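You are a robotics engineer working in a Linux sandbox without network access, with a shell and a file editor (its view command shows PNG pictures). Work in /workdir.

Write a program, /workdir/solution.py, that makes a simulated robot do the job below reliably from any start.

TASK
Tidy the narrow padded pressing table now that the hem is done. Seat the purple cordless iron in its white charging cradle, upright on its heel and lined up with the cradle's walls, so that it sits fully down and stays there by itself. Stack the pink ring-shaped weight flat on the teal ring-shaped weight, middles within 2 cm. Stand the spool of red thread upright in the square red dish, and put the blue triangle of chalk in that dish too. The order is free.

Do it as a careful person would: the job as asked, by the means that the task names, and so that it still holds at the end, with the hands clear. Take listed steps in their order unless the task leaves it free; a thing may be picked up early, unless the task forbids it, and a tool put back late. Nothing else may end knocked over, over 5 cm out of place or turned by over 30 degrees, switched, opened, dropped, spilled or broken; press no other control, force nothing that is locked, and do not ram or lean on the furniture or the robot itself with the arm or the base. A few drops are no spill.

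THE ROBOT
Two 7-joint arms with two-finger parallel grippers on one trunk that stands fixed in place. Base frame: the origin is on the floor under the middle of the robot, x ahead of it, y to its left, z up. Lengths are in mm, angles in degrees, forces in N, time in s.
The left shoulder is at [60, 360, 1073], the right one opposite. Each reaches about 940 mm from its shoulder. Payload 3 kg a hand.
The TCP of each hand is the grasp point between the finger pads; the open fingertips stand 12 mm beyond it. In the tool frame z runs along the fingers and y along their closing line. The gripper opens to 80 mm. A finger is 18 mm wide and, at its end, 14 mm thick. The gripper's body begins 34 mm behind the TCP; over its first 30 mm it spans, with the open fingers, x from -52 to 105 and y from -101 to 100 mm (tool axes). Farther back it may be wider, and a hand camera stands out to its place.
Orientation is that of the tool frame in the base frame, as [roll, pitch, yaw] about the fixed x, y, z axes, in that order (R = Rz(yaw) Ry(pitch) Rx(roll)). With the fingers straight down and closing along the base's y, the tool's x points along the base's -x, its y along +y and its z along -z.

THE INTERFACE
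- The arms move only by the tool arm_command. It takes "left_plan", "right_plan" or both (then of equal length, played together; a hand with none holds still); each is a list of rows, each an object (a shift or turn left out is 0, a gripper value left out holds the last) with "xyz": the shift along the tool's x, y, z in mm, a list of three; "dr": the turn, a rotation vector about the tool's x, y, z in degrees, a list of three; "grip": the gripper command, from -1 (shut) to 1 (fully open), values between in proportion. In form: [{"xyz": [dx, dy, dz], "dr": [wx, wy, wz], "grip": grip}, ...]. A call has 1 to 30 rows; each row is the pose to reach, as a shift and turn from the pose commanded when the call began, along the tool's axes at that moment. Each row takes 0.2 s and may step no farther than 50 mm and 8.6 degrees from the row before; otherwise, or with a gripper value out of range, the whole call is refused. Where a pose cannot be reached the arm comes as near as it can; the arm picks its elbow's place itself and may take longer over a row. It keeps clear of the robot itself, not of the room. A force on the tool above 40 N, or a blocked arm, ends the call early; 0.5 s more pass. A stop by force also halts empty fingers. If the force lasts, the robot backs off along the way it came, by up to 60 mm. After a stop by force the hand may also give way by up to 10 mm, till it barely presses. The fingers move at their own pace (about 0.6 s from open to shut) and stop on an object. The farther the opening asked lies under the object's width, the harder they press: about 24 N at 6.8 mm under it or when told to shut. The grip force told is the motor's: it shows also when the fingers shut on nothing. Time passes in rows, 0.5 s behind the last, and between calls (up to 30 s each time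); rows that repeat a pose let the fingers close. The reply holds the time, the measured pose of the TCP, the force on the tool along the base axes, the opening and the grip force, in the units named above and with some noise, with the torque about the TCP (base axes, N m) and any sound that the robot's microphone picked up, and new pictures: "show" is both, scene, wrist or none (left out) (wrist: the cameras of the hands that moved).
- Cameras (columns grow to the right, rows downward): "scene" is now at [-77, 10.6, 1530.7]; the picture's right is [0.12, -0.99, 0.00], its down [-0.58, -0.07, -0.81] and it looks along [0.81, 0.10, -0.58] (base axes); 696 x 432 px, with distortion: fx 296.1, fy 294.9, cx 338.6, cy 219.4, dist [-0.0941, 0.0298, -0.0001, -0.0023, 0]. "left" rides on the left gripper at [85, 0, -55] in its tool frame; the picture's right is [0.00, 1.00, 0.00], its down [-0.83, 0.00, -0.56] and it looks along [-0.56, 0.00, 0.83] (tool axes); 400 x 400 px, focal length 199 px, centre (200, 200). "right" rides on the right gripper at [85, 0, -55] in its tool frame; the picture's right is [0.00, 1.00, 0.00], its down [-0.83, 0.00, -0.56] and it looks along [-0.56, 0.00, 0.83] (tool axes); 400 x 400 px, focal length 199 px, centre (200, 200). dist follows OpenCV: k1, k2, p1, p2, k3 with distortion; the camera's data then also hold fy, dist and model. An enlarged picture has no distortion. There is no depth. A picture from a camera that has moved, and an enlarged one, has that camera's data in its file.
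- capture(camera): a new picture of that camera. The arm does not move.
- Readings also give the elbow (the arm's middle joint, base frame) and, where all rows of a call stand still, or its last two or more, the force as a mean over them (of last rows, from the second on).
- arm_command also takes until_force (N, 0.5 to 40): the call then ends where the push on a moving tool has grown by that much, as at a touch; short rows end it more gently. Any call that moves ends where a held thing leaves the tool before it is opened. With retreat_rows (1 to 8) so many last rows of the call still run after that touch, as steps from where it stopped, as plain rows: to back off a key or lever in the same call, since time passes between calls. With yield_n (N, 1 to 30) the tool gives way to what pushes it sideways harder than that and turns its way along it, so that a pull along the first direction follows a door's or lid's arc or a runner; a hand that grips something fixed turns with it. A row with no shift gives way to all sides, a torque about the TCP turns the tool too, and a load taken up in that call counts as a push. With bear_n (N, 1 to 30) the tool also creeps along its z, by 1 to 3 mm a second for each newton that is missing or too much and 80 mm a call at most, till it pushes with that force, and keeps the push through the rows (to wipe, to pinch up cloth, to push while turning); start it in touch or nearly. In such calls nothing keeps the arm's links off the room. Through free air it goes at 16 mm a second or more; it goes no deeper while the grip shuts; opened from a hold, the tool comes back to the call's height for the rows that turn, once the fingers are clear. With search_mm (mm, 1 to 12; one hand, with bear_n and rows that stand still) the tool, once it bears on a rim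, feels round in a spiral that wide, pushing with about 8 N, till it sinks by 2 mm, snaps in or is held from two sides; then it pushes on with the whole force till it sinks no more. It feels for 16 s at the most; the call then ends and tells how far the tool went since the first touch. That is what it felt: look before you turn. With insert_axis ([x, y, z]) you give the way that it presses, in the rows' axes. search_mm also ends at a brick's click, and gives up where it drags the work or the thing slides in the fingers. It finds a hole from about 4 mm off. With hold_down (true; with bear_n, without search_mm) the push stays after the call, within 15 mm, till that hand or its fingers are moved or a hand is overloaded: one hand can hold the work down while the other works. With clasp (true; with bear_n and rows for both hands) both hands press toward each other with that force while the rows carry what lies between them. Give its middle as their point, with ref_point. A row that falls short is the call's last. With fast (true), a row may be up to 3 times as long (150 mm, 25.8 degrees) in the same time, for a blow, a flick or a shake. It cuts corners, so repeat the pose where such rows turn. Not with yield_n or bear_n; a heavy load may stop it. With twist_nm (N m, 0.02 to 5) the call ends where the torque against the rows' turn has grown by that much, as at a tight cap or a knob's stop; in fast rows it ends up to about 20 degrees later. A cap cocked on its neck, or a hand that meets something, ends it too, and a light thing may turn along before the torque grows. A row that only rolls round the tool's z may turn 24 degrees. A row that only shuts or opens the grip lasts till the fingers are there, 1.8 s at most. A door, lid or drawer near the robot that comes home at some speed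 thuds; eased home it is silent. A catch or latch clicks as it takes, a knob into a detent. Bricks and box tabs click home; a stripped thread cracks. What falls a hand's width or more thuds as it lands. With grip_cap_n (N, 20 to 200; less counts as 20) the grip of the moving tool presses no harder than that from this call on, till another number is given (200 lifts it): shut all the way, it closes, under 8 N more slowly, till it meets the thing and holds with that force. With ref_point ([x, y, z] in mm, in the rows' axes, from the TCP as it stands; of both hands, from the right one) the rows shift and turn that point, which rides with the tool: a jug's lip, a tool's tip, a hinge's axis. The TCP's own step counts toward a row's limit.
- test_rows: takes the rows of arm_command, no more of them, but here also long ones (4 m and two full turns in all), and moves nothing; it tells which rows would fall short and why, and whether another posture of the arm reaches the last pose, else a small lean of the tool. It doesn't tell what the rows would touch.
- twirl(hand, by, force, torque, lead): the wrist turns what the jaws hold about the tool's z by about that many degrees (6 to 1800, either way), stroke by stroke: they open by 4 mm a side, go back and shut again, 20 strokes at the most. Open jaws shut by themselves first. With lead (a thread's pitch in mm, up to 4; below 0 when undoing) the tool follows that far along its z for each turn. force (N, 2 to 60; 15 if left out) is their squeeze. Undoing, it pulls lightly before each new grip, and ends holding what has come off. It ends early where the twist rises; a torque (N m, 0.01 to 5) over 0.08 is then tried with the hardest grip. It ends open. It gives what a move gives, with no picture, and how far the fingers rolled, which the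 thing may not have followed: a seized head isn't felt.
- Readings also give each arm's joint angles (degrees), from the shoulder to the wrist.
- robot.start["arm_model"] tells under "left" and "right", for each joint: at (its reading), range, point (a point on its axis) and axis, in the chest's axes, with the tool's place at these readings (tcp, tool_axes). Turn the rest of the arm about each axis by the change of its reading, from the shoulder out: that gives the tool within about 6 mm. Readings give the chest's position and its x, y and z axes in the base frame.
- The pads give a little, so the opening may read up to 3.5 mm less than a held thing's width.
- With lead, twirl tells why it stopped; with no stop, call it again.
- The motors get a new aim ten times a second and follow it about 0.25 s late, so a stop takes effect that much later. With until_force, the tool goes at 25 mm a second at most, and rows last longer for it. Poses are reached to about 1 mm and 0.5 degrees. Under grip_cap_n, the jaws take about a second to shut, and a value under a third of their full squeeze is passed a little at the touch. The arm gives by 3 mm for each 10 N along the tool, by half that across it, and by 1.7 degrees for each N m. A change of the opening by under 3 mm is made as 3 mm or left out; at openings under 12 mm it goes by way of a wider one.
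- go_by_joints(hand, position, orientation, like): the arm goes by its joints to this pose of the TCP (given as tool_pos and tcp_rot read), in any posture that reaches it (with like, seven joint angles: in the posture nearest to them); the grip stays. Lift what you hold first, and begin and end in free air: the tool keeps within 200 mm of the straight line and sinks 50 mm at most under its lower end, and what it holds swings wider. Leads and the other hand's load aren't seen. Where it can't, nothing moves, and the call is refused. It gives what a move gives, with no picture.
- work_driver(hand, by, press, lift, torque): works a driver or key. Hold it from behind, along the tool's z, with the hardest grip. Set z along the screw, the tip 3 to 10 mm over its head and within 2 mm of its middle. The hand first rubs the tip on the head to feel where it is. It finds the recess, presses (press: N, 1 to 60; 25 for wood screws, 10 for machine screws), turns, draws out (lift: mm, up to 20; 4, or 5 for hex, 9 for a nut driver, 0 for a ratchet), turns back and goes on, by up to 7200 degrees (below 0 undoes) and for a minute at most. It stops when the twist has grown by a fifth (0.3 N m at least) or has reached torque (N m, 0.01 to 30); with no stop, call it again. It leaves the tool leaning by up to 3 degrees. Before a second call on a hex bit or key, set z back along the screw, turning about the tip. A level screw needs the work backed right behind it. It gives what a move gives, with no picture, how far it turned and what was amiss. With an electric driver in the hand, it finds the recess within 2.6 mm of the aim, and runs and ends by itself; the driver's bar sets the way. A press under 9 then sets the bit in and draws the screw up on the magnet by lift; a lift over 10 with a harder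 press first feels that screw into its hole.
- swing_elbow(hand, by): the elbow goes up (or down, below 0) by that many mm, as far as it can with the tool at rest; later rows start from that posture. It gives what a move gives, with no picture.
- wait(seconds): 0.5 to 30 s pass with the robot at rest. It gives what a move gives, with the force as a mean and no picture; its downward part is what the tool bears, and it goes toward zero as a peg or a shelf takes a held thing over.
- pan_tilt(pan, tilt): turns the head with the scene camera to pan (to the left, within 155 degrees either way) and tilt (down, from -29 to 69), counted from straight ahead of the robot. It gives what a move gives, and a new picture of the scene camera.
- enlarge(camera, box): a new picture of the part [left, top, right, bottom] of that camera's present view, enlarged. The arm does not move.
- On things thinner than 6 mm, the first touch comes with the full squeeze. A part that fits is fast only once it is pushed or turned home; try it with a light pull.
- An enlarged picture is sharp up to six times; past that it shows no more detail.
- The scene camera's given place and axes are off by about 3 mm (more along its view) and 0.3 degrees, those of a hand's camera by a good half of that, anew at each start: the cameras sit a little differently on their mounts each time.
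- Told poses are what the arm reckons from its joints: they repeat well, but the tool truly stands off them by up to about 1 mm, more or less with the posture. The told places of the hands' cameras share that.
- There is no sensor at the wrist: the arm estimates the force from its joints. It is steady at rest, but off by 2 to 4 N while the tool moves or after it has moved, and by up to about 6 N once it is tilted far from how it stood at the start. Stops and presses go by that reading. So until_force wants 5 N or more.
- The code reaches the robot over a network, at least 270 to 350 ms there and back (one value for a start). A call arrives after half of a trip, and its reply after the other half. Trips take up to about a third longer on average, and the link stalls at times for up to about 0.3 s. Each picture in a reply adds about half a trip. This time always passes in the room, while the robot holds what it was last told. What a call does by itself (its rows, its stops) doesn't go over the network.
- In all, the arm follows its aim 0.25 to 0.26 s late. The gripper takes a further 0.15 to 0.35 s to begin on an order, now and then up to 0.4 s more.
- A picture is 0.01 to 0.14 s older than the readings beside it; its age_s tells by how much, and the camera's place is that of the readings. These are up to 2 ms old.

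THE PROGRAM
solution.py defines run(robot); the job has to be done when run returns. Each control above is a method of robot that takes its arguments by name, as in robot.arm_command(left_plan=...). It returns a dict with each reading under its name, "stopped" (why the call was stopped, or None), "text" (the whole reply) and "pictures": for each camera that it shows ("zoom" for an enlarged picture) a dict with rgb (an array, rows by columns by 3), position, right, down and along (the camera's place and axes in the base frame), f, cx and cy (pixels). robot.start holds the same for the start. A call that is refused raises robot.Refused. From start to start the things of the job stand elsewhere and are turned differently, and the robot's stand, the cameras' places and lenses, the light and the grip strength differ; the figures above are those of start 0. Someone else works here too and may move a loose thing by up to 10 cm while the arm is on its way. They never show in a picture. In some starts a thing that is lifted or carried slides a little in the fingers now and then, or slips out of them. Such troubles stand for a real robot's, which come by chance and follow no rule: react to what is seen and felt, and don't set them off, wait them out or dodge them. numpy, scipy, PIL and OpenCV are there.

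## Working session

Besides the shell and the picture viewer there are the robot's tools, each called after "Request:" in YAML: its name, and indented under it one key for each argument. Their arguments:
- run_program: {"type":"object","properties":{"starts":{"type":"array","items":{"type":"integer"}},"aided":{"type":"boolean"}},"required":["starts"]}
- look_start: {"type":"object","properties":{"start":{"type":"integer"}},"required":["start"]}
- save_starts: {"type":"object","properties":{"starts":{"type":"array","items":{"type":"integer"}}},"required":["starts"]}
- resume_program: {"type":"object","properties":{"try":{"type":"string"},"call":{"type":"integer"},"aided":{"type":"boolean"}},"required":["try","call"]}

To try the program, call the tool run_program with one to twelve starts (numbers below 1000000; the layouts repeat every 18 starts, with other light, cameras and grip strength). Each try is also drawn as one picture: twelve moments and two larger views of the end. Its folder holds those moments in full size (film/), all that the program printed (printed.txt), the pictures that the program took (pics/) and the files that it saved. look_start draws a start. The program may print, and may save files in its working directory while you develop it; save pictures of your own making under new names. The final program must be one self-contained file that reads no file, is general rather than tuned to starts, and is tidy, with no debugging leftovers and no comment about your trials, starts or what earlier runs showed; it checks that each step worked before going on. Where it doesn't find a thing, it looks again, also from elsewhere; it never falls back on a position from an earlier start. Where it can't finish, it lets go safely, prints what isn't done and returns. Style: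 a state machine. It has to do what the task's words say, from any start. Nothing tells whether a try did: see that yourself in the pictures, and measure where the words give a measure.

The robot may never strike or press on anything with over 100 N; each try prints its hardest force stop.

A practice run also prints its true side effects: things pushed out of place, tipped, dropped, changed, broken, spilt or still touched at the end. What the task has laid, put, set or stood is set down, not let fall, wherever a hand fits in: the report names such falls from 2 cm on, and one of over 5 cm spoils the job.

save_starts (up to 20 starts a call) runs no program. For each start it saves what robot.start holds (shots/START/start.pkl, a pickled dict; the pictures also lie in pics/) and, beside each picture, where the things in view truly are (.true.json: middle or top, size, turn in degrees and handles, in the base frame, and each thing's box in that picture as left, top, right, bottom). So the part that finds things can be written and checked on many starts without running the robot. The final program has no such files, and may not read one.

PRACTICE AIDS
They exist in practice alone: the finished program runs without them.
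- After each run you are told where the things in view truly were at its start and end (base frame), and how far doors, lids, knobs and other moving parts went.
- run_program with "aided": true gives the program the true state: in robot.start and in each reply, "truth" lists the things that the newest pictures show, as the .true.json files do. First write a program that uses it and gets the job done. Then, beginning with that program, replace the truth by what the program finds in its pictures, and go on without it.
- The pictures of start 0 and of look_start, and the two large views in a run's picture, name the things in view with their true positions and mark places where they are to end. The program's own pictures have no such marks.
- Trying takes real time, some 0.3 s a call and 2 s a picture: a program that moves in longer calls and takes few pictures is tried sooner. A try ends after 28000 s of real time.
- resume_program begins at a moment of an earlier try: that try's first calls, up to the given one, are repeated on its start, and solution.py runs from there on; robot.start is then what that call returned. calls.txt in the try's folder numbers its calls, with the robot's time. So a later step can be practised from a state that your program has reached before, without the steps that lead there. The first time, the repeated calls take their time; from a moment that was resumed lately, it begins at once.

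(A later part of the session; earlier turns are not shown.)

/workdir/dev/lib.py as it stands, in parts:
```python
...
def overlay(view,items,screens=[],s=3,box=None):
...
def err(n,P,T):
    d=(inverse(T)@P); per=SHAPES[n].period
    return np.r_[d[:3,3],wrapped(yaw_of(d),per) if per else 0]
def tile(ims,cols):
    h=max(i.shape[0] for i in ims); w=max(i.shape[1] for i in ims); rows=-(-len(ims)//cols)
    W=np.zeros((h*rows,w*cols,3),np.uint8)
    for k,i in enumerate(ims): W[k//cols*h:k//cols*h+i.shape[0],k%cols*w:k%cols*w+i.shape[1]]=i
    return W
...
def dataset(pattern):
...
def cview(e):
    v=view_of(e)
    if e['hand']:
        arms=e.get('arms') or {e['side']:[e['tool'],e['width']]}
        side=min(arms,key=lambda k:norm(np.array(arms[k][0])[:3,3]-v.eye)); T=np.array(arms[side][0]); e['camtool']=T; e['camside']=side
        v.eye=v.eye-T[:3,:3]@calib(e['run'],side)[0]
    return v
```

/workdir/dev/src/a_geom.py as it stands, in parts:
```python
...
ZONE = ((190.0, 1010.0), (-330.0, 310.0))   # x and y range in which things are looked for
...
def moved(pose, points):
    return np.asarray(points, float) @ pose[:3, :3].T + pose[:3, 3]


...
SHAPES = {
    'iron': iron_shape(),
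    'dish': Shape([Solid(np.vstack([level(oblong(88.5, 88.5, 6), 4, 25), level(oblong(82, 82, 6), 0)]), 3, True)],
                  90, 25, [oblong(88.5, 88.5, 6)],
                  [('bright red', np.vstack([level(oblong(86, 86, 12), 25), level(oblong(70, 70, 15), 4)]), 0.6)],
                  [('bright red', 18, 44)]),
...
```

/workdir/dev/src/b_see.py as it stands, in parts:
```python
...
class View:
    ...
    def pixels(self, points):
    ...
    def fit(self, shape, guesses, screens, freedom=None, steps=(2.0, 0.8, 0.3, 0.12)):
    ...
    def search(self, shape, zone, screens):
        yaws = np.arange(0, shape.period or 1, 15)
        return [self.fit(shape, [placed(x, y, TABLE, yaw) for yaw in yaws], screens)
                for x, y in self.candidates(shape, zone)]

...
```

```bash
cd /workdir && cat dev/src/e_job.py dev/wrap.py dev/build.sh
```

```text
# ------------------------------------------------------------------ the job

ATTEMPTS = 7   # for each step


class Job:
    """A state machine: each state is a method that returns the next state."""

    def __init__(self, robot):
        self.robot = robot
        readings = dict(robot.start)
        self.arms = [Arm(robot, side, readings) for side in ('right', 'left')]
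        self.steps = steps()
        self.table = Table(self.steps)
        self.known = self.table.known
        self.overview = None       # what the head sees when it is turned to the table
        self.step = None
        self.arm = None            # the arm that does the step
        self.watcher = None        # the arm whose camera watches it
        self.grasp = None          # the tool's planned pose in the thing's frame
        self.held = None           # the held thing's pose in the tool frame
        self.origin = None         # where it was picked up
        self.goal = None           # where it is to be set down
        self.putting_back = False
        self.patience = 0          # moves and corrections left for this attempt
        self.troubles = 0

    def run(self):
        state = self.survey
        while state:
            try:
                state = state()
            except (Trouble, self.robot.Refused) as trouble:
                print(f'{state.__name__}: {trouble}')
                self.troubles += 1
                state = self.recover if self.troubles < 25 else self.finish

    def spend(self, reason, amount=1):
        self.patience -= amount
        if self.patience < 0:
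            raise Trouble(reason)

    # -------------------------------------------------------------- looking

    def scene_view(self, zone):
        return View(zoomed(self.robot, 'scene', self.overview, corners(zone)))

    def views(self, name):
        """Views in which a thing may show, from the handiest on."""
        (x0, x1), (y0, y1) = ZONE
        zones = [around(self.known[name], 130)] if name in self.known else []
        zones += [((x, x + 420), (y0 + 60, y1 - 60)) for x in (x1 - 420, x0)]
        for zone in zones:
            yield self.scene_view(zone)
        for arm in self.arms[::-1]:
            for zone in zones:
                x, y = np.mean(zone, 1)
                arm.move(placed(np.clip(x - 40, 400, 600), y + 60 * arm.sign, 1235) @ DOWN)
                yield arm.view(corners(zone))
            arm.park()

    def seek(self, name):
        """Looks for a thing from ever new places; returns all that was seen on the way."""
        seen = set()
        for view in self.views(name):
            seen |= self.table.note(view)
            if name in seen or name in self.table.note(view, [name]):
                seen.add(name)
                break
        else:
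            self.known.pop(name, None)
        for arm in self.arms:
            arm.park()
        return seen

    def work_view(self):
        """The watcher's view of the work."""
        if self.watcher is self.arm:
            return self.arm.view()
        iron = self.known['iron'] if self.held is None else self.arm.tool @ self.held
        outline = moved(iron, SHAPES['iron'].points * (1, 1.6, 1.1) - Z * 15)
        view = self.watcher.view(np.vstack([outline, corners(around(self.known['cradle'], 80))]))
        view.screens.append((self.arm.tool, hand_solids(self.arm.width)))
        return view

    def check_hold(self):
        low, high = self.step.widths
        if not low <= self.arm.width <= high:
            if self.held is not None:
                self.table.put(self.step.thing, self.arm.tool @ self.held, TABLE, 50)
            self.held = None
            raise Trouble(f'the {self.step.thing} is not in the fingers (opening {self.arm.width:.0f} mm)')

    def measure_hold(self, view):
        """Follows the held thing where it has slid or swung between the pads."""
        tool, shape = self.arm.tool, SHAPES[self.step.thing]
        screens = self.table.screens(self.step.thing)
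        freedom = np.array([np.r_[tool[:3, 0], 0, 0, 0], np.r_[tool[:3, 2], 0, 0, 0], np.r_[0, 0, 0, tool[:3, 1]]])
        match = view.fit(shape, [tool @ turn(Y * swing) @ self.held for swing in (0, -10, 10)], screens, freedom)
        if match.score >= max(SURE, view.judge(shape, tool @ self.held, screens).score + 0.03):
            self.held = inverse(tool) @ match.pose

    def watch(self):
        """Checks the hold, and plans the goal anew from what is seen of the held thing and its base."""
        self.check_hold()
        view = self.work_view()
        self.measure_hold(view)
        view.screens.append((self.arm.tool @ self.held, SHAPES[self.step.thing].solids))
        self.table.note(view, [self.step.base] if self.step.thing == 'iron' else [], [self.step.thing])
        self.plan_goal()

    # -------------------------------------------------------------- choosing poses

    def awkwardness(self, tool):
        """Grows as the wrist turns away from its easy middle; infinite beyond its range."""
        if tool[2, 0] > 0.7:
            return abs(heading(tool[:3, 2])) / 10 if tool[0, 2] > 0 else np.inf
        yaw = heading(-tool[:3, 0])
        outward = heading(tool[:3, 3] - self.arm.shoulder[:3, 3])
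        return abs(yaw) / 25 if -110 < yaw - outward < 140 else np.inf

    def best(self, options, opening, without, turn_cost):
        """Of (option, tool pose) pairs, the one that leaves the hand most room at the least twist."""
        points, rated = hand_points(opening), []
        for option, tool in options:
            cost = self.awkwardness(tool) + turn_cost * norm(rotvec(inverse(self.arm.tool) @ tool))
            room = clearance(moved(tool, points), self.known, without) if cost < np.inf else 0
            if room > 0.5:
                rated.append((min(room, 14) - cost, option))
        if not rated:
            raise Trouble('there is no room for the hand')
        return max(rated, key=lambda entry: entry[0])[1]

    def plan_grasp(self):
        step, pose = self.step, self.known[self.step.thing]
        self.grasp = self.best([(grasp, pose @ grasp) for grasp in grasps(step.thing)], step.opening, [step.thing], 0.02)
        return pose @ self.grasp

    def plan_goal(self):
        if self.putting_back:
            self.goal = self.origin
            return
        options = [(goal, goal @ inverse(self.held)) for goal in goals(self.step, self.known)]
        options = [(goal, tool) for goal, tool in options if norm(rotvec(inverse(self.arm.tool) @ tool)) < 120]
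        self.goal = self.best(options, self.arm.width + 7, [], 0.04)

    def hover_height(self, start, end):
        """The least height of the tool at which hand and load pass over all that lies on their way."""
        points = np.vstack([hand_points(self.arm.width)[::2], moved(self.held, SHAPES[self.step.thing].points)])
        for height in np.arange(max(start[2, 3], end[2, 3] + 20), end[2, 3] + 130, 5):
            a, b = (shift(Z * (height - pose[2, 3])) @ pose for pose in (start, end))
            path = np.vstack([moved(between(a, b, share), points) for share in np.linspace(0, 1, 14)])
            if clearance(path[path[:, 2] < TABLE + 75], self.known) > 14 and clearance(path, self.known) > 0:
                return height
        raise Trouble('the way is blocked')

    # -------------------------------------------------------------- states

    def survey(self):
        """Looks the table over with the hands out of the way, and takes up the first step that is not done."""
        for arm in self.arms:
            arm.park()
        self.overview = self.overview or View(self.robot.pan_tilt(pan=0, tilt=45)['pictures']['scene'])
        seen = self.table.note(self.scene_view(ZONE))
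        for step in self.steps:
            if step.attempts >= ATTEMPTS:
                continue
            for name in (step.thing, step.base):
                if name not in seen and not (step.thing in seen and is_done(step, self.known)):
                    seen |= self.seek(name)
            if is_done(step, self.known):
                continue
            if step.thing in seen and step.base in seen:
                return self.begin(step)
            print(f'survey: cannot see the {step.base if step.thing in seen else step.thing}')
            step.attempts += 3
        return self.finish

    def begin(self, step):
        step.attempts += 1
        self.step, self.patience, self.putting_back = step, 24, False
        if step.thing == 'iron':
            self.arm, self.watcher = self.arms
            return self.sight_cradle
        places = [self.known[step.thing], self.known[step.base]]
        self.arm = min(self.arms, key=lambda arm: max(abs(apart(arm.shoulder, place) - 520) for place in places))
        self.watcher = self.arm
        return self.approach

    def sight_cradle(self):
        """The iron will fill the view of the hand that holds it, so the other hand watches from the side.

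        Both measure the cradle first, each across its own line of sight."""
        arm, watcher = self.arm, self.watcher
        x, y = self.known['cradle'][:2, 3]
        watcher.move(placed(x - 70, y + 225, TABLE + 245, -90) @ turn(Y * -48) @ DOWN)
        start = backed(self.plan_grasp(), 150)
        beside = (inverse(start) @ self.known['cradle'])[1, 3]
        arm.swing(shift(Z * 120) @ start, 'level')
        arm.move(shift(Z * 50) @ start @ shift((0, beside, 30)))
        sights = []
        for hand in (arm, watcher):
            if 'cradle' not in self.table.note(hand.view(corners(around(self.known['cradle'], 110))), ['cradle']):
                raise Trouble(f'the {hand.side} hand does not see the cradle')
            sights.append(self.known['cradle'][1, 3])
        if abs(sights[1] - sights[0]) > 9:
            raise Trouble('the hands see the cradle in different places')
        watcher.camera_error += watcher.tool[1, :3] * (sights[1] - sights[0])
        return self.approach

    def approach(self):
        """Brings the open hand before the thing and looks whether it is where it was."""
        step = self.step
        tool = self.plan_grasp()
        self.arm.move(backed(tool, step.stops[0]))
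        if abs(self.arm.width - step.opening) > 2:
            self.arm.grip(step.opening)
        if step.thing not in self.table.note(self.arm.view(), [step.thing]):
            raise Trouble(f'the hand does not see the {step.thing}')
        if is_done(step, self.known):
            return self.survey
        miss = inverse(tool) @ self.plan_grasp()
        if norm(miss[:3, 3]) > 15 or norm(rotvec(miss)) > 15:
            self.spend(f'the {step.thing} does not keep its place', 2)
            return self.approach
        return self.reach

    def reach(self):
        """Closes in stop by stop; backs out if the thing has moved or the hand meets something."""
        step, arm = self.step, self.arm
        arm.move(backed(self.known[step.thing] @ self.grasp, step.stops[0]))
        for distance in step.stops[1:]:
            tool = self.known[step.thing] @ self.grasp
            blocked = arm.feel(backed(tool, distance), 4)
            wanted = [step.thing] if self.watcher is arm else []
            if not blocked and step.thing in self.table.note(self.work_view(), wanted):
                miss = inverse(tool) @ self.known[step.thing] @ self.grasp
                if norm(miss[:3, 3]) < 5 and norm(rotvec(miss)) < 10:
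                    continue
            arm.move(backed(arm.tool, step.stops[0] - distance), 25)
            self.spend(f'the hand cannot get round the {step.thing}', 3)
            return self.approach
        return self.grip

    def grip(self):
        step, arm = self.step, self.arm
        if step.thing == 'iron':
            arm.grip(LOOSE)
            arm.move(self.known['iron'] @ self.grasp @ HOOK, 5)
        arm.grip(0)
        self.check_hold()
        self.origin = self.known.pop(step.thing)
        self.held = inverse(arm.tool) @ self.origin
        if step.thing != 'iron':   # the fingers push a light thing to their middle
            self.held[1, 3] = inverse(self.grasp)[1, 3]
        self.watch()
        return self.carry

    def carry(self):
        """Lifts the thing and takes it to above its goal, one short leg at a time."""
        arm = self.arm
        start, end = arm.tool, self.goal @ inverse(self.held)
        height = self.hover_height(start, end)
        lifted, above = (shift(Z * (height - pose[2, 3])) @ pose for pose in (start, end))
        rest = inverse(start) @ above
        if norm(rest[:3, 3]) < 3 and norm(rotvec(rest)) < 4:
            return self.lower
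        self.spend(f'the {self.step.thing} does not get to its place')
        leg = lifted if height > start[2, 3] + 3 else between(start, above, 130 / max(130, apart(start, above)))
        try:
            arm.move(leg, 25)
        finally:
            self.check_hold()
        self.watch()
        return self.carry

    def lower(self):
        """Sets the thing down by touch and makes sure that it has come to rest where it should."""
        arm = self.arm
        end = self.goal @ inverse(self.held)
        above = shift(Z * (arm.tool[2, 3] - end[2, 3])) @ end
        arm.move(above, 10)
        touched = arm.feel(shift(-Z * 8) @ end, 1.5)
        self.watch()
        miss = inverse(self.goal) @ arm.tool @ self.held
        if touched and abs(miss[2, 3]) < 6 and norm(miss[:2, 3]) < 8:
            return self.release
        arm.move(above, 15)
        self.spend(f'the {self.step.thing} does not go down in its place', 3)
        self.watch()
        return self.carry

    def release(self):
        """Opens the fingers no wider than there is room, and draws them back the way they came."""
        step, arm = self.step, self.arm
        self.table.put(step.thing, arm.tool @ self.held, self.goal[2, 3], 4)
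        self.held = None
        self.let_go()
        return self.inspect

    def let_go(self):
        step, arm = self.step, self.arm
        if step.thing == 'iron':
            arm.grip(LOOSE)
            arm.move(arm.tool @ inverse(HOOK), 5)
        arm.grip(arm.width + 7 if step.thing == 'chalk' and arm.width > 20 else step.opening)
        arm.move(backed(arm.tool, step.stops[0]), 20)

    def inspect(self):
        """Measures from close by how the thing has come to rest."""
        step = self.step
        for arm in dict.fromkeys([self.watcher, self.arm]):
            view = arm.view()
            self.table.note(view, [step.thing, step.base])
            if step.thing == 'iron':
                self.table.note_lean(view, 'iron')
        return self.survey

    def recover(self):
        """Puts back what the hand holds, and draws the hand away from the things."""
        arm = self.arm
        if self.held is not None:
            self.check_hold()
            if not self.putting_back:
                self.putting_back, self.patience = True, 12
                self.plan_goal()
                return self.carry
            held, self.held = self.held, None
            arm.feel(shift(Z * (TABLE - 5 - (arm.tool @ held)[2, 3])) @ arm.tool, 2)
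        if arm and arm.width < self.step.opening - 3:
            self.let_go()
        elif arm and arm.tool[2, 3] < TABLE + (200 if arm.is_level else 100):
            arm.move(backed(arm.tool, 100), 20)
        return self.survey

    def finish(self):
        undone = [step.words for step in self.steps if not is_done(step, self.known)]
        print('Not done: ' + '; '.join(undone) if undone else 'All done.')


def run(robot):
    Job(robot).run()


# ================= dev wrapper
import hashlib, json, time as _time
_NAMES={'cordless iron':'iron','iron charging base':'cradle','red sorting dish':'dish','tailors chalk':'chalk','thread spool':'spool'}
class _Spy:
    def __init__(s,robot):
        s._r=robot; s.start=robot.start; s.Refused=robot.Refused; s.T={}; s.raw={}; s.log=[]; s.job=None; s.state=''; s.n=0; s.t=0; s.inview=set(); s.upd(robot.start)
    def upd(s,r):
        s.t=r.get('time',s.t)
        if 'truth' in r and r.get('pictures'):
            ws=[t for t in r['truth'] if t['name']=='pattern weight']; s.inview=set()
            for t in r['truth']:
                n=_NAMES.get(t['name'])
                if t['name']=='pattern weight':
                    if len(ws)==2: n=['pink ring','teal ring'][ws.index(t)]
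                    elif 'teal ring' in s.T and 'pink ring' in s.T:
                        n=min(['pink ring','teal ring'],key=lambda k:norm(s.T[k][:3,3]+[0,0,7]-t['centre']))
                        j=s.job
                        if j and j.step and j.step.thing=='pink ring' and norm(s.T['teal ring'][:3,3]+[0,0,7]-t['centre'])>3 and j.held is not None and t['centre'][2]>906: n='pink ring'
                    else: n='pink ring'
                if n is None: continue
                s.inview.add(n)
                if n=='cradle': P=placed(*t.get('top',t.get('centre'))[:2],897,t['yaw'])
                else:
                    P=placed(*t['centre'][:2],t['centre'][2]-{'iron':125,'dish':12,'chalk':4,'spool':26}.get(n,7),t['yaw'])
                    if n=='chalk': P=P@shift([0,-3.7,0])
                j=s.job; held=j is not None and j.held is not None and j.step.thing==n
                if n in s.T and not held and not (j and j.step and j.step.thing==n and s.state in('release','inspect')) and (norm(P[:3,3]-s.T[n][:3,3])>3 or abs(t.get('tilt',0)-s.raw[n].get('tilt',0))>3):
                    print('  ## moved',n,s.raw[n].get('centre'),s.raw[n]['yaw'],'->',t.get('centre'),t['yaw'],'tilt',t.get('tilt'),'in',s.state)
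                s.T[n]=P; s.raw[n]=t
                if held:
                    c=moved(inverse(j.arm.tool),t['centre'])
                    if s.state=='grip' or s.c0 is None: s.c0=c
                    if norm(c-s.c0)>2.5 or t['tilt']>2: s.say('  ## in hand %s %s tilt %d w %.0f'%(n,np.round(c-s.c0),t['tilt'],j.arm.width))
        for cam,p in (r.get('pictures') or {}).items():
            j=s.job
            e={'md5':hashlib.md5(np.ascontiguousarray(p['rgb']).tobytes()).hexdigest(),'cam':cam,'state':s.state,'call':s.n,'t':s.t,
               'T':{k:v.tolist() for k,v in s.T.items()},'raw':dict(s.raw),'inview':list(s.inview)}
            if j and j.step:
                e.update(arms={a.side:[a.tool.tolist(),a.width] for a in j.arms},thing=j.step.thing,side=j.arm.side,tool=j.arm.tool.tolist(),width=j.arm.width,held=None if j.held is None else j.held.tolist(),known={k:v.tolist() for k,v in j.known.items()})
            s.log.append(e)
    c0=None; said=''
    def say(s,x):
        if x!=s.said: print(x,s.state,s.n)
        s.said=x
    def __getattr__(s,k):
        f=getattr(s._r,k)
        def g(**kw):
            s.n+=1; r=f(**kw); s.upd(r)
            if r.get('stopped') and s.state not in('lower',): print('  stop',s.n,s.state,r['stopped'][:70])
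            if 'sound' in r.get('text','').lower() or 'heard' in r.get('text','').lower(): print('  snd',s.n,s.state,[l for l in r['text'].split('\n') if 'sound' in l.lower() or 'heard' in l.lower()])
            return r
        return g
def _err(n,P,T):
    d=inverse(T)@P; per=SHAPES[n].period
    if not per: return np.r_[P[:3,3]-T[:3,3],0]
    return np.r_[d[:3,3],wrapped(yaw_of(d),per)]
def run(robot):
    spy=_Spy(robot); job=Job(spy); spy.job=job; trail=[]
    def traced(name):
        f=getattr(job,name)
        def g():
            spy.state=name; trail.append(name[:2]+(str(spy.n) if name in('approach','grip','lower') else ''))
            if name=='survey': print('[%d]'%spy.n,' '.join(trail[:-1])); trail.clear()
            return f()
        g.__name__=name; setattr(job,name,g)
    for name in STATES: traced(name)
    note=job.table.note
    def spynote(view,wanted=(),ignored=()):
        before=dict(job.known); seen=note(view,wanted,ignored)
        for n,P in job.known.items():
            if P is not before.get(n) and n in spy.T:
                e=_err(n,P,spy.T[n]); far=norm(view.eye-P[:3,3])>600 and view.eye[2]>1450
                if norm(e[:3])>(15 if far else 7 if n in wanted else 10) or abs(e[3])>8: print('  !! wrong',n,np.round(e).astype(int),spy.state,spy.n)
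        for n in wanted:
            if n not in seen: print('  unseen',n,spy.state,spy.n)
        return seen
    job.table.note=spynote
    mh=job.measure_hold
    def spyhold(view):
        old=job.held; mh(view); n=job.step.thing; P=job.arm.tool@job.held; h={'iron':125,'chalk':4,'spool':26}.get(n,7)
        e=job.arm.tool[:3,:3].T@(moved(P,[0,3.9*(n=='chalk'),h])-spy.raw[n]['centre']); tilt=np.degrees(np.arccos(min(1,P[2,2])))
        if norm(e)>3.5 or abs(tilt-spy.raw[n]['tilt'])>(2 if n=='iron' else 6): spy.say('  !! hold %s %s tilt %.0f/%d'%(n,np.round(e).astype(int),tilt,spy.raw[n]['tilt']))
    job.measure_hold=spyhold
    try: job.run()
    finally:
        json.dump(spy.log,open('log.json','w'))
        print('calls',spy.n,'time',spy.t,'cpu %.0f'%_time.process_time())
#!/bin/bash
# build.sh truth|spy|final
cd /workdir
cat dev/src/[a-z]_*.py > dev/main.py
cp dev/main.py solution.py
if [ "$1" != final ]; then
cat dev/wrap.py >> solution.py
[ "$1" = truth ] && echo "USE_TRUTH=True" >> solution.py || echo "USE_TRUTH=False" >> solution.py
echo "STATES='survey sight_cradle approach reach grip carry lower release inspect recover finish'.split()" >> solution.py
fi
python3 -c "import ast;ast.parse(open('/workdir/solution.py').read())" && wc -l solution.py
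```

Request:
run_program:
  starts: [25,26]
  aided: true

```text
start 25: the program ran to its end; ended at 244 s after 118 calls; force stops 0; side effects: none; picture: runs/014_start25/film.png
truly, at the start (base frame, mm): cordless iron middle [546.0, -78.0, 1022.0], turned -87.0 degrees; iron charging base top [740.0, 35.0, 927.0], turned -87.0 degrees; pattern weight middle [410.0, -17.0, 904.0], turned -25.0 degrees; pattern weight middle [599.0, 101.0, 904.0], turned -43.0 degrees; thread spool middle [448.0, -126.0, 923.0], turned -170.0 degrees; red sorting dish middle [289.0, -22.0, 909.0], turned 28.0 degrees; tailors chalk middle [264.0, 72.0, 901.0], turned -178.0 degrees; cordless iron heat dial middle [546.0, -93.0, 982.0], turned to 0.0 degrees (shut 0.0, open 180.0); door magnet middle [787.0, -415.0, 1240.0], turned -87.0 degrees; iron charging base middle [740.0, 35.0, 919.0], turned -87.0 degrees; thimble middle [278.0, -129.0, 909.0], turned -87.0 degrees; left locker left door middle [794.0, -437.0, 825.0], turned to 0.0 degrees (shut 0.0, open 100.0)
truly, at the end (base frame, mm): cordless iron middle [738.0, 30.0, 1052.0], turned -87.0 degrees; iron charging base top [740.0, 35.0, 927.0], turned -87.0 degrees; pattern weight middle [601.0, 101.0, 918.0], turned -23.0 degrees; pattern weight middle [599.0, 101.0, 904.0], turned -43.0 degrees; thread spool middle [296.0, 1.0, 927.0], turned 179.0 degrees; red sorting dish middle [289.0, -22.0, 909.0], turned 28.0 degrees; tailors chalk middle [276.0, -35.0, 905.0], turned 148.0 degrees; door magnet middle [787.0, -415.0, 1240.0], turned -87.0 degrees; thimble middle [278.0, -129.0, 909.0], turned -87.0 degrees
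truly, parts that move: cordless iron heat dial turns from 0 (shut) to 180 (open) degrees: 0 at the start, 0 to 0 on the way, 0 at the end; left locker left door turns from 0 (shut) to 100 (open) degrees: 0 at the start, 0 to 0 on the way, 0 at the end; left leaf's pull-out prop slides from 0 (shut) to 160 (open) mm: 0 at the start, 0 to 0 on the way, 0 at the end; right leaf's pull-out prop slides from 0 (shut) to 160 (open) mm: 0 at the start, 0 to 0 on the way, 0 at the end; right table leaf turns from 0 (shut) to 90 (open) degrees: -0 at the start, -0 to -0 on the way, -0 at the end; left table leaf turns from 0 (shut) to 90 (open) degrees: -0 at the start, -0 to -0 on the way, -0 at the end; treadle top right drawer slides from 0 (shut) to 240 (open) mm: 0 at the start, 0 to 0 on the way, 0 at the end
[0] 
[38] si ap9 re gr19 ca ca ca ca lo29 re in
  !! hold chalk [-3  5  0] tilt 0/0 grip 52
  !! hold chalk [-4  6  2] tilt 3/0 carry 54
  ## in hand chalk [-1.  1.  0.] tilt 3 w 36 carry 56
  !! hold chalk [-3  5  1] tilt 1/3 carry 56
  ## in hand chalk [-0. -0. -0.] tilt 4 w 36 lower 59
  !! hold chalk [-11   5   4] tilt 12/4 lower 59
[62] ap42 re gr50 ca ca ca lo56 re in
[86] ap64 re gr72 ca ca ca ca lo80 re in
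  ## moved pink ring [410.0, -17.0, 904.0] -25.0 -> [443.0, -108.0, 904.0] -28.0 tilt 0 in reach
  unseen teal ring inspect 116
[116] ap88 re ap95 re gr102 ca ca ca ca lo110 re in
All done.
calls 118 time 243.2 cpu 40

start 26: the program ran to its end; ended at 304 s after 140 calls; force stops 0; side effects: none; picture: runs/014_start26/film.png
truly, at the start (base frame, mm): cordless iron middle [577.0, -24.0, 1022.0], turned -87.0 degrees; iron charging base top [772.0, 89.0, 927.0], turned -87.0 degrees; pattern weight middle [408.0, 135.0, 904.0], turned 90.0 degrees; pattern weight middle [618.0, 118.0, 904.0], turned 62.0 degrees; thread spool middle [458.0, 17.0, 923.0], turned 16.0 degrees; red sorting dish middle [334.0, 28.0, 909.0], turned -87.0 degrees; tailors chalk middle [328.0, 140.0, 901.0], turned -99.0 degrees; cordless iron heat dial middle [578.0, -39.0, 982.0], turned to 0.0 degrees (shut 0.0, open 180.0); door magnet middle [817.0, -361.0, 1240.0], turned -87.0 degrees; thimble middle [309.0, -74.0, 909.0], turned -87.0 degrees; iron charging base middle [772.0, 89.0, 919.0], turned -87.0 degrees
truly, at the end (base frame, mm): cordless iron middle [771.0, 84.0, 1052.0], turned -88.0 degrees; iron charging base top [772.0, 89.0, 927.0], turned -87.0 degrees; pattern weight middle [619.0, 117.0, 918.0], turned 80.0 degrees; pattern weight middle [618.0, 118.0, 904.0], turned 62.0 degrees; thread spool middle [353.0, 47.0, 927.0], turned 3.0 degrees; red sorting dish middle [335.0, 28.0, 909.0], turned -87.0 degrees; tailors chalk middle [323.0, 22.0, 905.0], turned -117.0 degrees; door magnet middle [817.0, -361.0, 1240.0], turned -87.0 degrees
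truly, parts that move: cordless iron heat dial turns from 0 (shut) to 180 (open) degrees: 0 at the start, 0 to 0 on the way, 0 at the end; right leaf's pull-out prop slides from 0 (shut) to 160 (open) mm: 0 at the start, 0 to 0 on the way, 0 at the end; left leaf's pull-out prop slides from 0 (shut) to 160 (open) mm: 0 at the start, 0 to 0 on the way, 0 at the end; left table leaf turns from 0 (shut) to 90 (open) degrees: -0 at the start, -0 to -0 on the way, -0 at the end; treadle top right drawer slides from 0 (shut) to 240 (open) mm: 0 at the start, 0 to 0 on the way, 0 at the end; right table leaf turns from 0 (shut) to 90 (open) degrees: -0 at the start, -0 to -0 on the way, -0 at the end
[0] 
[38] si ap9 re gr19 ca ca ca ca lo29 re in
  !! hold chalk [4 6 0] tilt 0/0 grip 52
  !! hold chalk [3 6 1] tilt 1/0 carry 54
  !! hold chalk [2 6 1] tilt 1/1 carry 56
  !! hold chalk [2 6 2] tilt 0/2 lower 59
[62] ap42 re gr50 ca ca ca lo56 re in
  stop 75 carry stopped in row 3 (right hand): the held thing left the tool; the comma
carry: the spool is not in the fingers (opening 0 mm)
[77] ap64 re gr72 ca re
[98] ap79 re gr86 ca ca ca lo92 re in
  !! wrong iron [ -5 -34 -30   0] survey 100
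  !! wrong iron [  1 -23 -30   0] approach 107
[113] si ap105 re ap111
  unseen teal ring inspect 138
[138] ap117 re gr124 ca ca ca ca lo132 re in
All done.
calls 140 time 303.0 cpu 58
```

View /workdir/runs/014_start26/film.png

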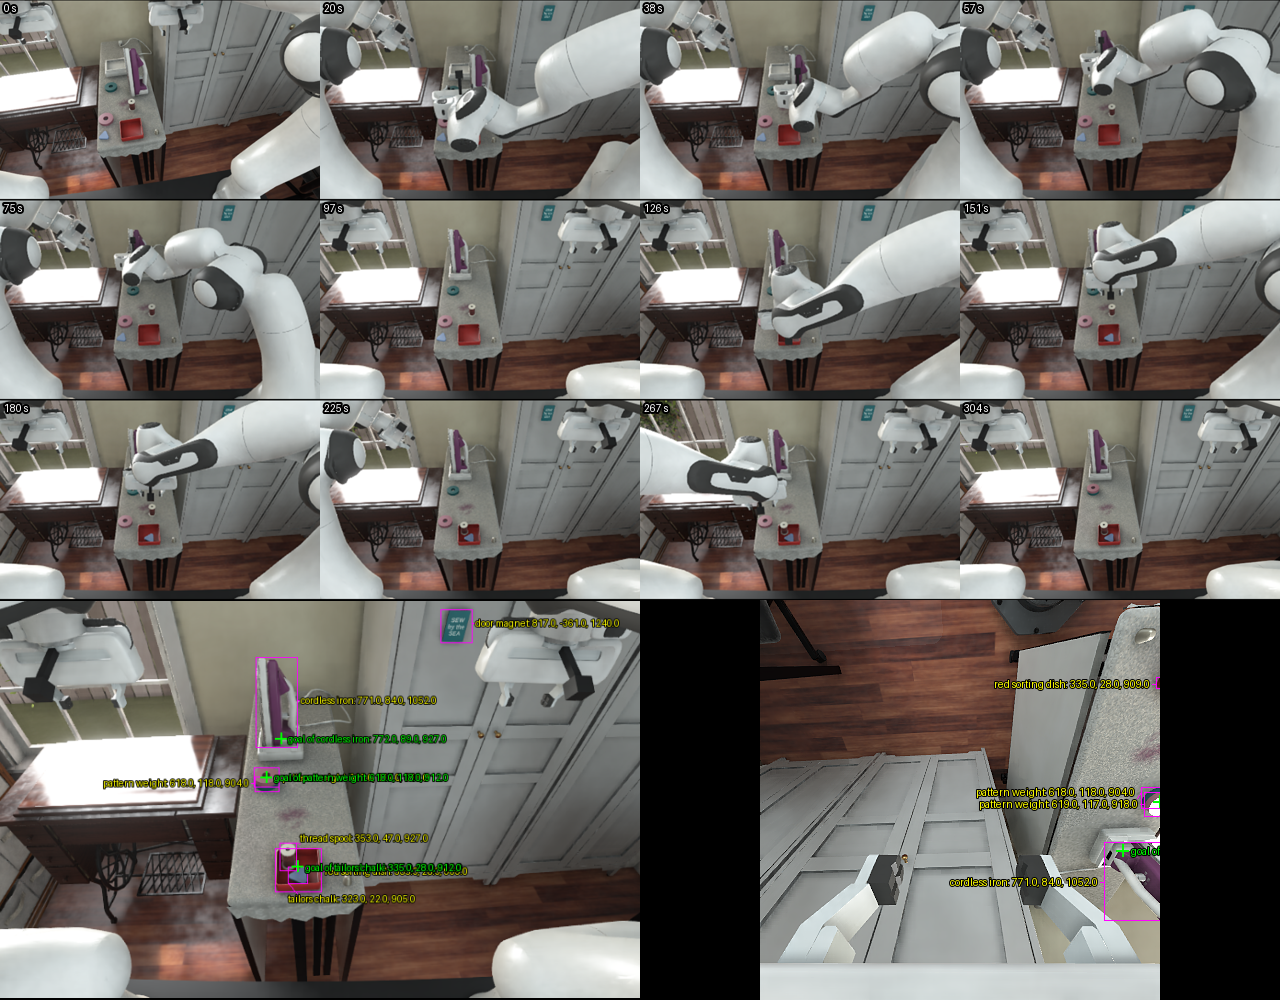

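```bash
cd /workdir && cat dev/lib.py dev/show.py; ls runs/014_start26 runs/014_start26/pics | head -30; sed -n 70,80p runs/014_start26/calls.txt | cut -c1-300
```

```text
import glob,json,pickle,time,sys,os
import numpy as np,cv2
for f in ('a_geom','b_see'): exec(open(f'/workdir/dev/src/{f}.py').read())
def loadpic(png):
    d=json.load(open(png[:-4]+'.json')); d={k:(np.array(v) if isinstance(v,list) else v) for k,v in d.items()}
    d['rgb']=cv2.imread(png)[:,:,::-1].copy(); return d
NAMES={'cordless iron':'iron','iron charging base':'cradle','red sorting dish':'dish','tailors chalk':'chalk','thread spool':'spool'}
def true_poses(things,prev=None):
    out={}; ws=[t for t in things if t['name']=='pattern weight']
    for t in things:
        n=NAMES.get(t['name'])
        if t['name']=='pattern weight':
            if len(ws)==2: n=['pink ring','teal ring'][ws.index(t)]
            elif prev and 'pink ring' in prev and 'teal ring' in prev: n=min(['pink ring','teal ring'],key=lambda k:np.linalg.norm(prev[k][:3,3]+[0,0,7]-t['centre']))
            else: n='pink ring'
        if n is None: continue
        if n=='cradle': out[n]=placed(*t.get('top',t.get('centre'))[:2],897,t['yaw']); continue
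        h={'iron':125,'dish':12.5,'chalk':4,'spool':26}.get(n,7)
        P=placed(*t['centre'][:2],t['centre'][2]-h,t['yaw'])
        if n=='chalk': P=P@shift([0,-3.7,0])
        out[n]=P
    return out
def tool_of(pic):
    C=np.eye(4); C[:3,:3]=np.column_stack([pic['right'],pic['down'],pic['along']]); C[:3,3]=pic['position']
    M=np.eye(4); M[:3,:3]=np.array([[0,1,0],[-0.8261,0,-0.5635],[-0.5635,0,0.8261]]).T; M[:3,3]=[85,0,-55]
    return C@inverse(M)
def overlay(view,items,screens=[],s=3,box=None):
    im=cv2.resize(view.picture['rgb'][:,:,::-1],None,fx=s,fy=s,interpolation=cv2.INTER_CUBIC)
    for shape,pose,col in items:
        p,n,l,_=view.contour(shape,pose,screens)
        for u,nn,ll in zip(view.pixels(p),n,l):
            t=np.array([-nn[1],nn[0]])*ll*0.25
            cv2.line(im,tuple(np.rint(((u-t)*s-.5)*16).astype(int)),tuple(np.rint(((u+t)*s-.5)*16).astype(int)),col,1,cv2.LINE_AA,4)
    if box is not None: im=im[int(box[1]*s):int(box[3]*s),int(box[0]*s):int(box[2]*s)]
    return im
def err(n,P,T):
    d=(inverse(T)@P); per=SHAPES[n].period
    return np.r_[d[:3,3],wrapped(yaw_of(d),per) if per else 0]
def tile(ims,cols):
    h=max(i.shape[0] for i in ims); w=max(i.shape[1] for i in ims); rows=-(-len(ims)//cols)
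    W=np.zeros((h*rows,w*cols,3),np.uint8)
    for k,i in enumerate(ims): W[k//cols*h:k//cols*h+i.shape[0],k%cols*w:k%cols*w+i.shape[1]]=i
    return W
import hashlib
def dataset(pattern):
    out=[]
    for d in sorted(glob.glob('/workdir/runs/'+pattern)):
        if not os.path.exists(d+'/log.json'): continue
        cache=d+'/md5.json'
        if not os.path.exists(cache): json.dump({hashlib.md5(cv2.imread(f)[:,:,::-1].copy().tobytes()).hexdigest():f for f in glob.glob(d+'/pics/*.png')},open(cache,'w'))
        M=json.load(open(cache))
        for e in json.load(open(d+'/log.json')):
            if e['md5'] not in M: continue
            e['png']=M[e['md5']]; e['run']=os.path.basename(d); e['T']={k:np.array(v) for k,v in e['T'].items()}
            for k in ('tool','held'):
                if e.get(k) is not None: e[k]=np.array(e[k])
            if 'known' in e: e['known']={k:np.array(v) for k,v in e['known'].items()}
            out.append(e)
    return out
def view_of(e):
    pic=loadpic(e['png']); arms=[(np.array(t),w) for t,w in e['arms'].values()] if 'arms' in e else [(e['tool'],e['width'])] if 'tool' in e else []
    e['hand']=any(np.linalg.norm(pic['position']-t[:3,3])<110 for t,w in arms); e['own']='tool' in e and np.linalg.norm(pic['position']-e['tool'][:3,3])<110
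    return View(pic,[(t,hand_solids(w)) for t,w in arms] if e['hand'] else [])
def others(e,n): return [(P,SHAPES[k].solids) for k,P in e['T'].items() if k!=n]
def finger_offset(v,tool,w):
    keep=v.screens; v.screens=[(tool,hand_solids(w)[-1:])]
    m=v.fit(Shape(finger_solids(w)),[tool],[],np.hstack([tool[:3,:3].T,np.zeros((3,3))]),(1.4,0.6,0.25,0.1)); v.screens=keep
    return (inverse(tool)@m.pose)[:3,3],m.score
_CAL={}
def calib(run,side):
    f=f'/workdir/runs/{run}/cal.json'
    if not os.path.exists(f):
        C={}
        for e in dataset(run):
            if e['cam'] in('left','right') and e['state'] in('approach','inspect') and len(C.get(e['cam'],[]))<3:
                T,w=(np.array(e['arms'][e['cam']][0]),e['arms'][e['cam']][1]) if 'arms' in e else (e['tool'],e['width'])
                C.setdefault(e['cam'],[]).append(finger_offset(View(loadpic(e['png'])),T,w)[0])
        json.dump({k:np.median(v,0).tolist() for k,v in C.items()},open(f,'w'))
    return np.array(json.load(open(f)).get(side,[0,0,0])),1
def cview(e):
    v=view_of(e)
    if e['hand']:
        arms=e.get('arms') or {e['side']:[e['tool'],e['width']]}
        side=min(arms,key=lambda k:norm(np.array(arms[k][0])[:3,3]-v.eye)); T=np.array(arms[side][0]); e['camtool']=T; e['camside']=side
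        v.eye=v.eye-T[:3,:3]@calib(e['run'],side)[0]
    return v
# show.py pattern 'python filter on e' cols size [max]
exec(open('/workdir/dev/lib.py').read())
sys.path.insert(0,'/workdir/dev'); from mont import mont
D=[e for e in dataset(sys.argv[1]) if eval(sys.argv[2])][:int(sys.argv[5]) if len(sys.argv)>5 else 16]
print([(e['run'][4:],e['call'],e['state']) for e in D]); mont([e['png'] for e in D],'/tmp/m.png',int(sys.argv[3]),int(sys.argv[4]))
runs/014_start26:
calls.txt
film
film.png
log.json
pics
printed.txt
solution.py

runs/014_start26/pics:
000_left.json
000_left.png
000_right.json
000_right.png
000_scene.json
000_scene.png
003_scene.json
003_scene.png
004_zoom.json
004_zoom.png
010_zoom.json
010_zoom.png
011_zoom.json
011_zoom.png
015_right.json
015_right.png
019_zoom.json
019_zoom.png
022_zoom.json
022_zoom.png
70 157.7 s capture
71 161.2 s arm_command
72 161.5 s capture
73 163.8 s arm_command
74 164.1 s capture
75 166.0 s arm_command
76 168.0 s arm_command
77 170.4 s arm_command
78 174.2 s arm_command
79 174.5 s enlarge
80 180.3 s arm_command
```

```bash
cd /workdir && cat > /tmp/t6.py <<'E'
exec(open('/workdir/dev/lib.py').read())
D=[e for e in dataset('014*') if e['state']=='survey']
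ims=[]
for e in D:
    v=cview(e); T=e['T']
    if 'known' not in e: continue
    K=e['known']; scr=[(P,SHAPES[k].solids) for k,P in K.items() if k!='iron']
    m=v.fit(SHAPES['iron'],[K['iron']],scr)
    ms=v.search(SHAPES['iron'],ZONE,scr)
    print(e['run'],e['call'],e['cam'],v.size,round(v.picture['f']),'stayed',round(m.score,2),round(m.visible,2),err('iron',m.pose,T['iron']).round(1),[(round(x.score,2),err('iron',x.pose,T['iron']).round().tolist()) for x in ms if x.score>.2])
    if e['call']==100:
        px=v.pixels(moved(T['iron'],SHAPES['iron'].points)); box=np.r_[px.min(0)-30,px.max(0)+30].clip(0)
        ims+=[overlay(v,[(SHAPES['iron'],m.pose,(0,255,0))],scr,4,box),overlay(v,[(SHAPES['iron'],max(ms,key=lambda x:x.score).pose,(0,255,255))],scr,4,box)]
cv2.imwrite('/tmp/m.png',tile(ims,2))
E
python3 /tmp/t6.py
```

```text
014_start25 42 zoom [696 434] 599 stayed 0.48 0.77 [6.8 3.8 0.  0.1] [(np.float64(0.24), [-5.0, -77.0, -30.0, -97.0]), (np.float64(0.23), [-5.0, -96.0, -30.0, -97.0]), (np.float64(0.33), [3.0, 4.0, -30.0, -5.0]), (np.float64(0.29), [0.0, 28.0, -30.0, -91.0])]
014_start25 64 zoom [696 434] 599 stayed 0.48 0.77 [6.5 3.4 0.  0.3] [(np.float64(0.24), [-5.0, -78.0, -30.0, -97.0]), (np.float64(0.22), [-5.0, -96.0, -30.0, -96.0]), (np.float64(0.35), [-1.0, 14.0, -30.0, -92.0]), (np.float64(0.3), [-1.0, 26.0, -30.0, -92.0])]
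014_start25 88 zoom [696 434] 599 stayed 0.49 0.77 [6.5 3.4 0.  0.3] [(np.float64(0.24), [-5.0, -83.0, -30.0, -97.0]), (np.float64(0.33), [3.0, 3.0, -30.0, -6.0]), (np.float64(0.23), [-5.0, -89.0, -30.0, -97.0]), (np.float64(0.3), [-1.0, 26.0, -30.0, -92.0])]
014_start25 118 zoom [696 434] 599 stayed 0.48 0.77 [6.8 3.8 0.  0.1] [(np.float64(0.24), [-5.0, -76.0, -30.0, -97.0]), (np.float64(0.36), [-0.0, 15.0, -30.0, -92.0]), (np.float64(0.22), [-5.0, -96.0, -30.0, -97.0]), (np.float64(0.29), [-0.0, 26.0, -30.0, -92.0])]
014_start26 42 zoom [696 434] 601 stayed 0.43 0.69 [ -2.8 -13.4   0.    5.1] [(np.float64(0.24), [-4.0, -102.0, -30.0, -98.0]), (np.float64(0.39), [-5.0, -34.0, -30.0, 0.0]), (np.float64(0.34), [-10.0, 23.0, -30.0, 11.0]), (np.float64(0.25), [-6.0, -117.0, -30.0, -91.0])]
014_start26 64 zoom [696 434] 601 stayed 0.43 0.67 [ -2.8 -13.4   0.    4.9] [(np.float64(0.24), [-3.0, -99.0, -30.0, -98.0]), (np.float64(0.35), [-5.0, -33.0, -30.0, 13.0]), (np.float64(0.34), [-10.0, 23.0, -30.0, 11.0]), (np.float64(0.23), [-2.0, -120.0, -30.0, -96.0])]
014_start26 79 zoom [696 434] 601 stayed 0.43 0.69 [ -2.8 -13.4   0.    5.1] [(np.float64(0.24), [-3.0, -102.0, -30.0, -97.0]), (np.float64(0.39), [-5.0, -34.0, -30.0, 0.0]), (np.float64(0.35), [-10.0, 23.0, -30.0, 11.0]), (np.float64(0.25), [-6.0, -116.0, -30.0, -91.0])]
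014_start26 100 zoom [696 434] 601 stayed 0.27 0.68 [-3.1 -9.4  0.   5.1] [(np.float64(0.24), [-3.0, -99.0, -30.0, -98.0]), (np.float64(0.39), [-5.0, -34.0, -30.0, 0.0]), (np.float64(0.34), [-10.0, 23.0, -30.0, 11.0]), (np.float64(0.26), [-6.0, -117.0, -30.0, -91.0])]
014_start26 117 zoom [696 434] 601 stayed 0.44 0.69 [ -2.4 -14.6   0.    5.1] [(np.float64(0.25), [-7.0, -101.0, -30.0, -91.0]), (np.float64(0.39), [-5.0, -34.0, -30.0, 0.0]), (np.float64(0.34), [-10.0, 23.0, -30.0, 11.0]), (np.float64(0.26), [-6.0, -116.0, -30.0, -91.0])]
014_start26 140 zoom [696 434] 601 stayed 0.45 0.69 [ -2.5 -15.2   0.    5.3] [(np.float64(0.27), [-7.0, -100.0, -30.0, -91.0]), (np.float64(0.39), [-5.0, -34.0, -30.0, 0.0]), (np.float64(0.34), [-10.0, 23.0, -30.0, 11.0]), (np.float64(0.24), [-6.0, -116.0, -30.0, -91.0])]
```

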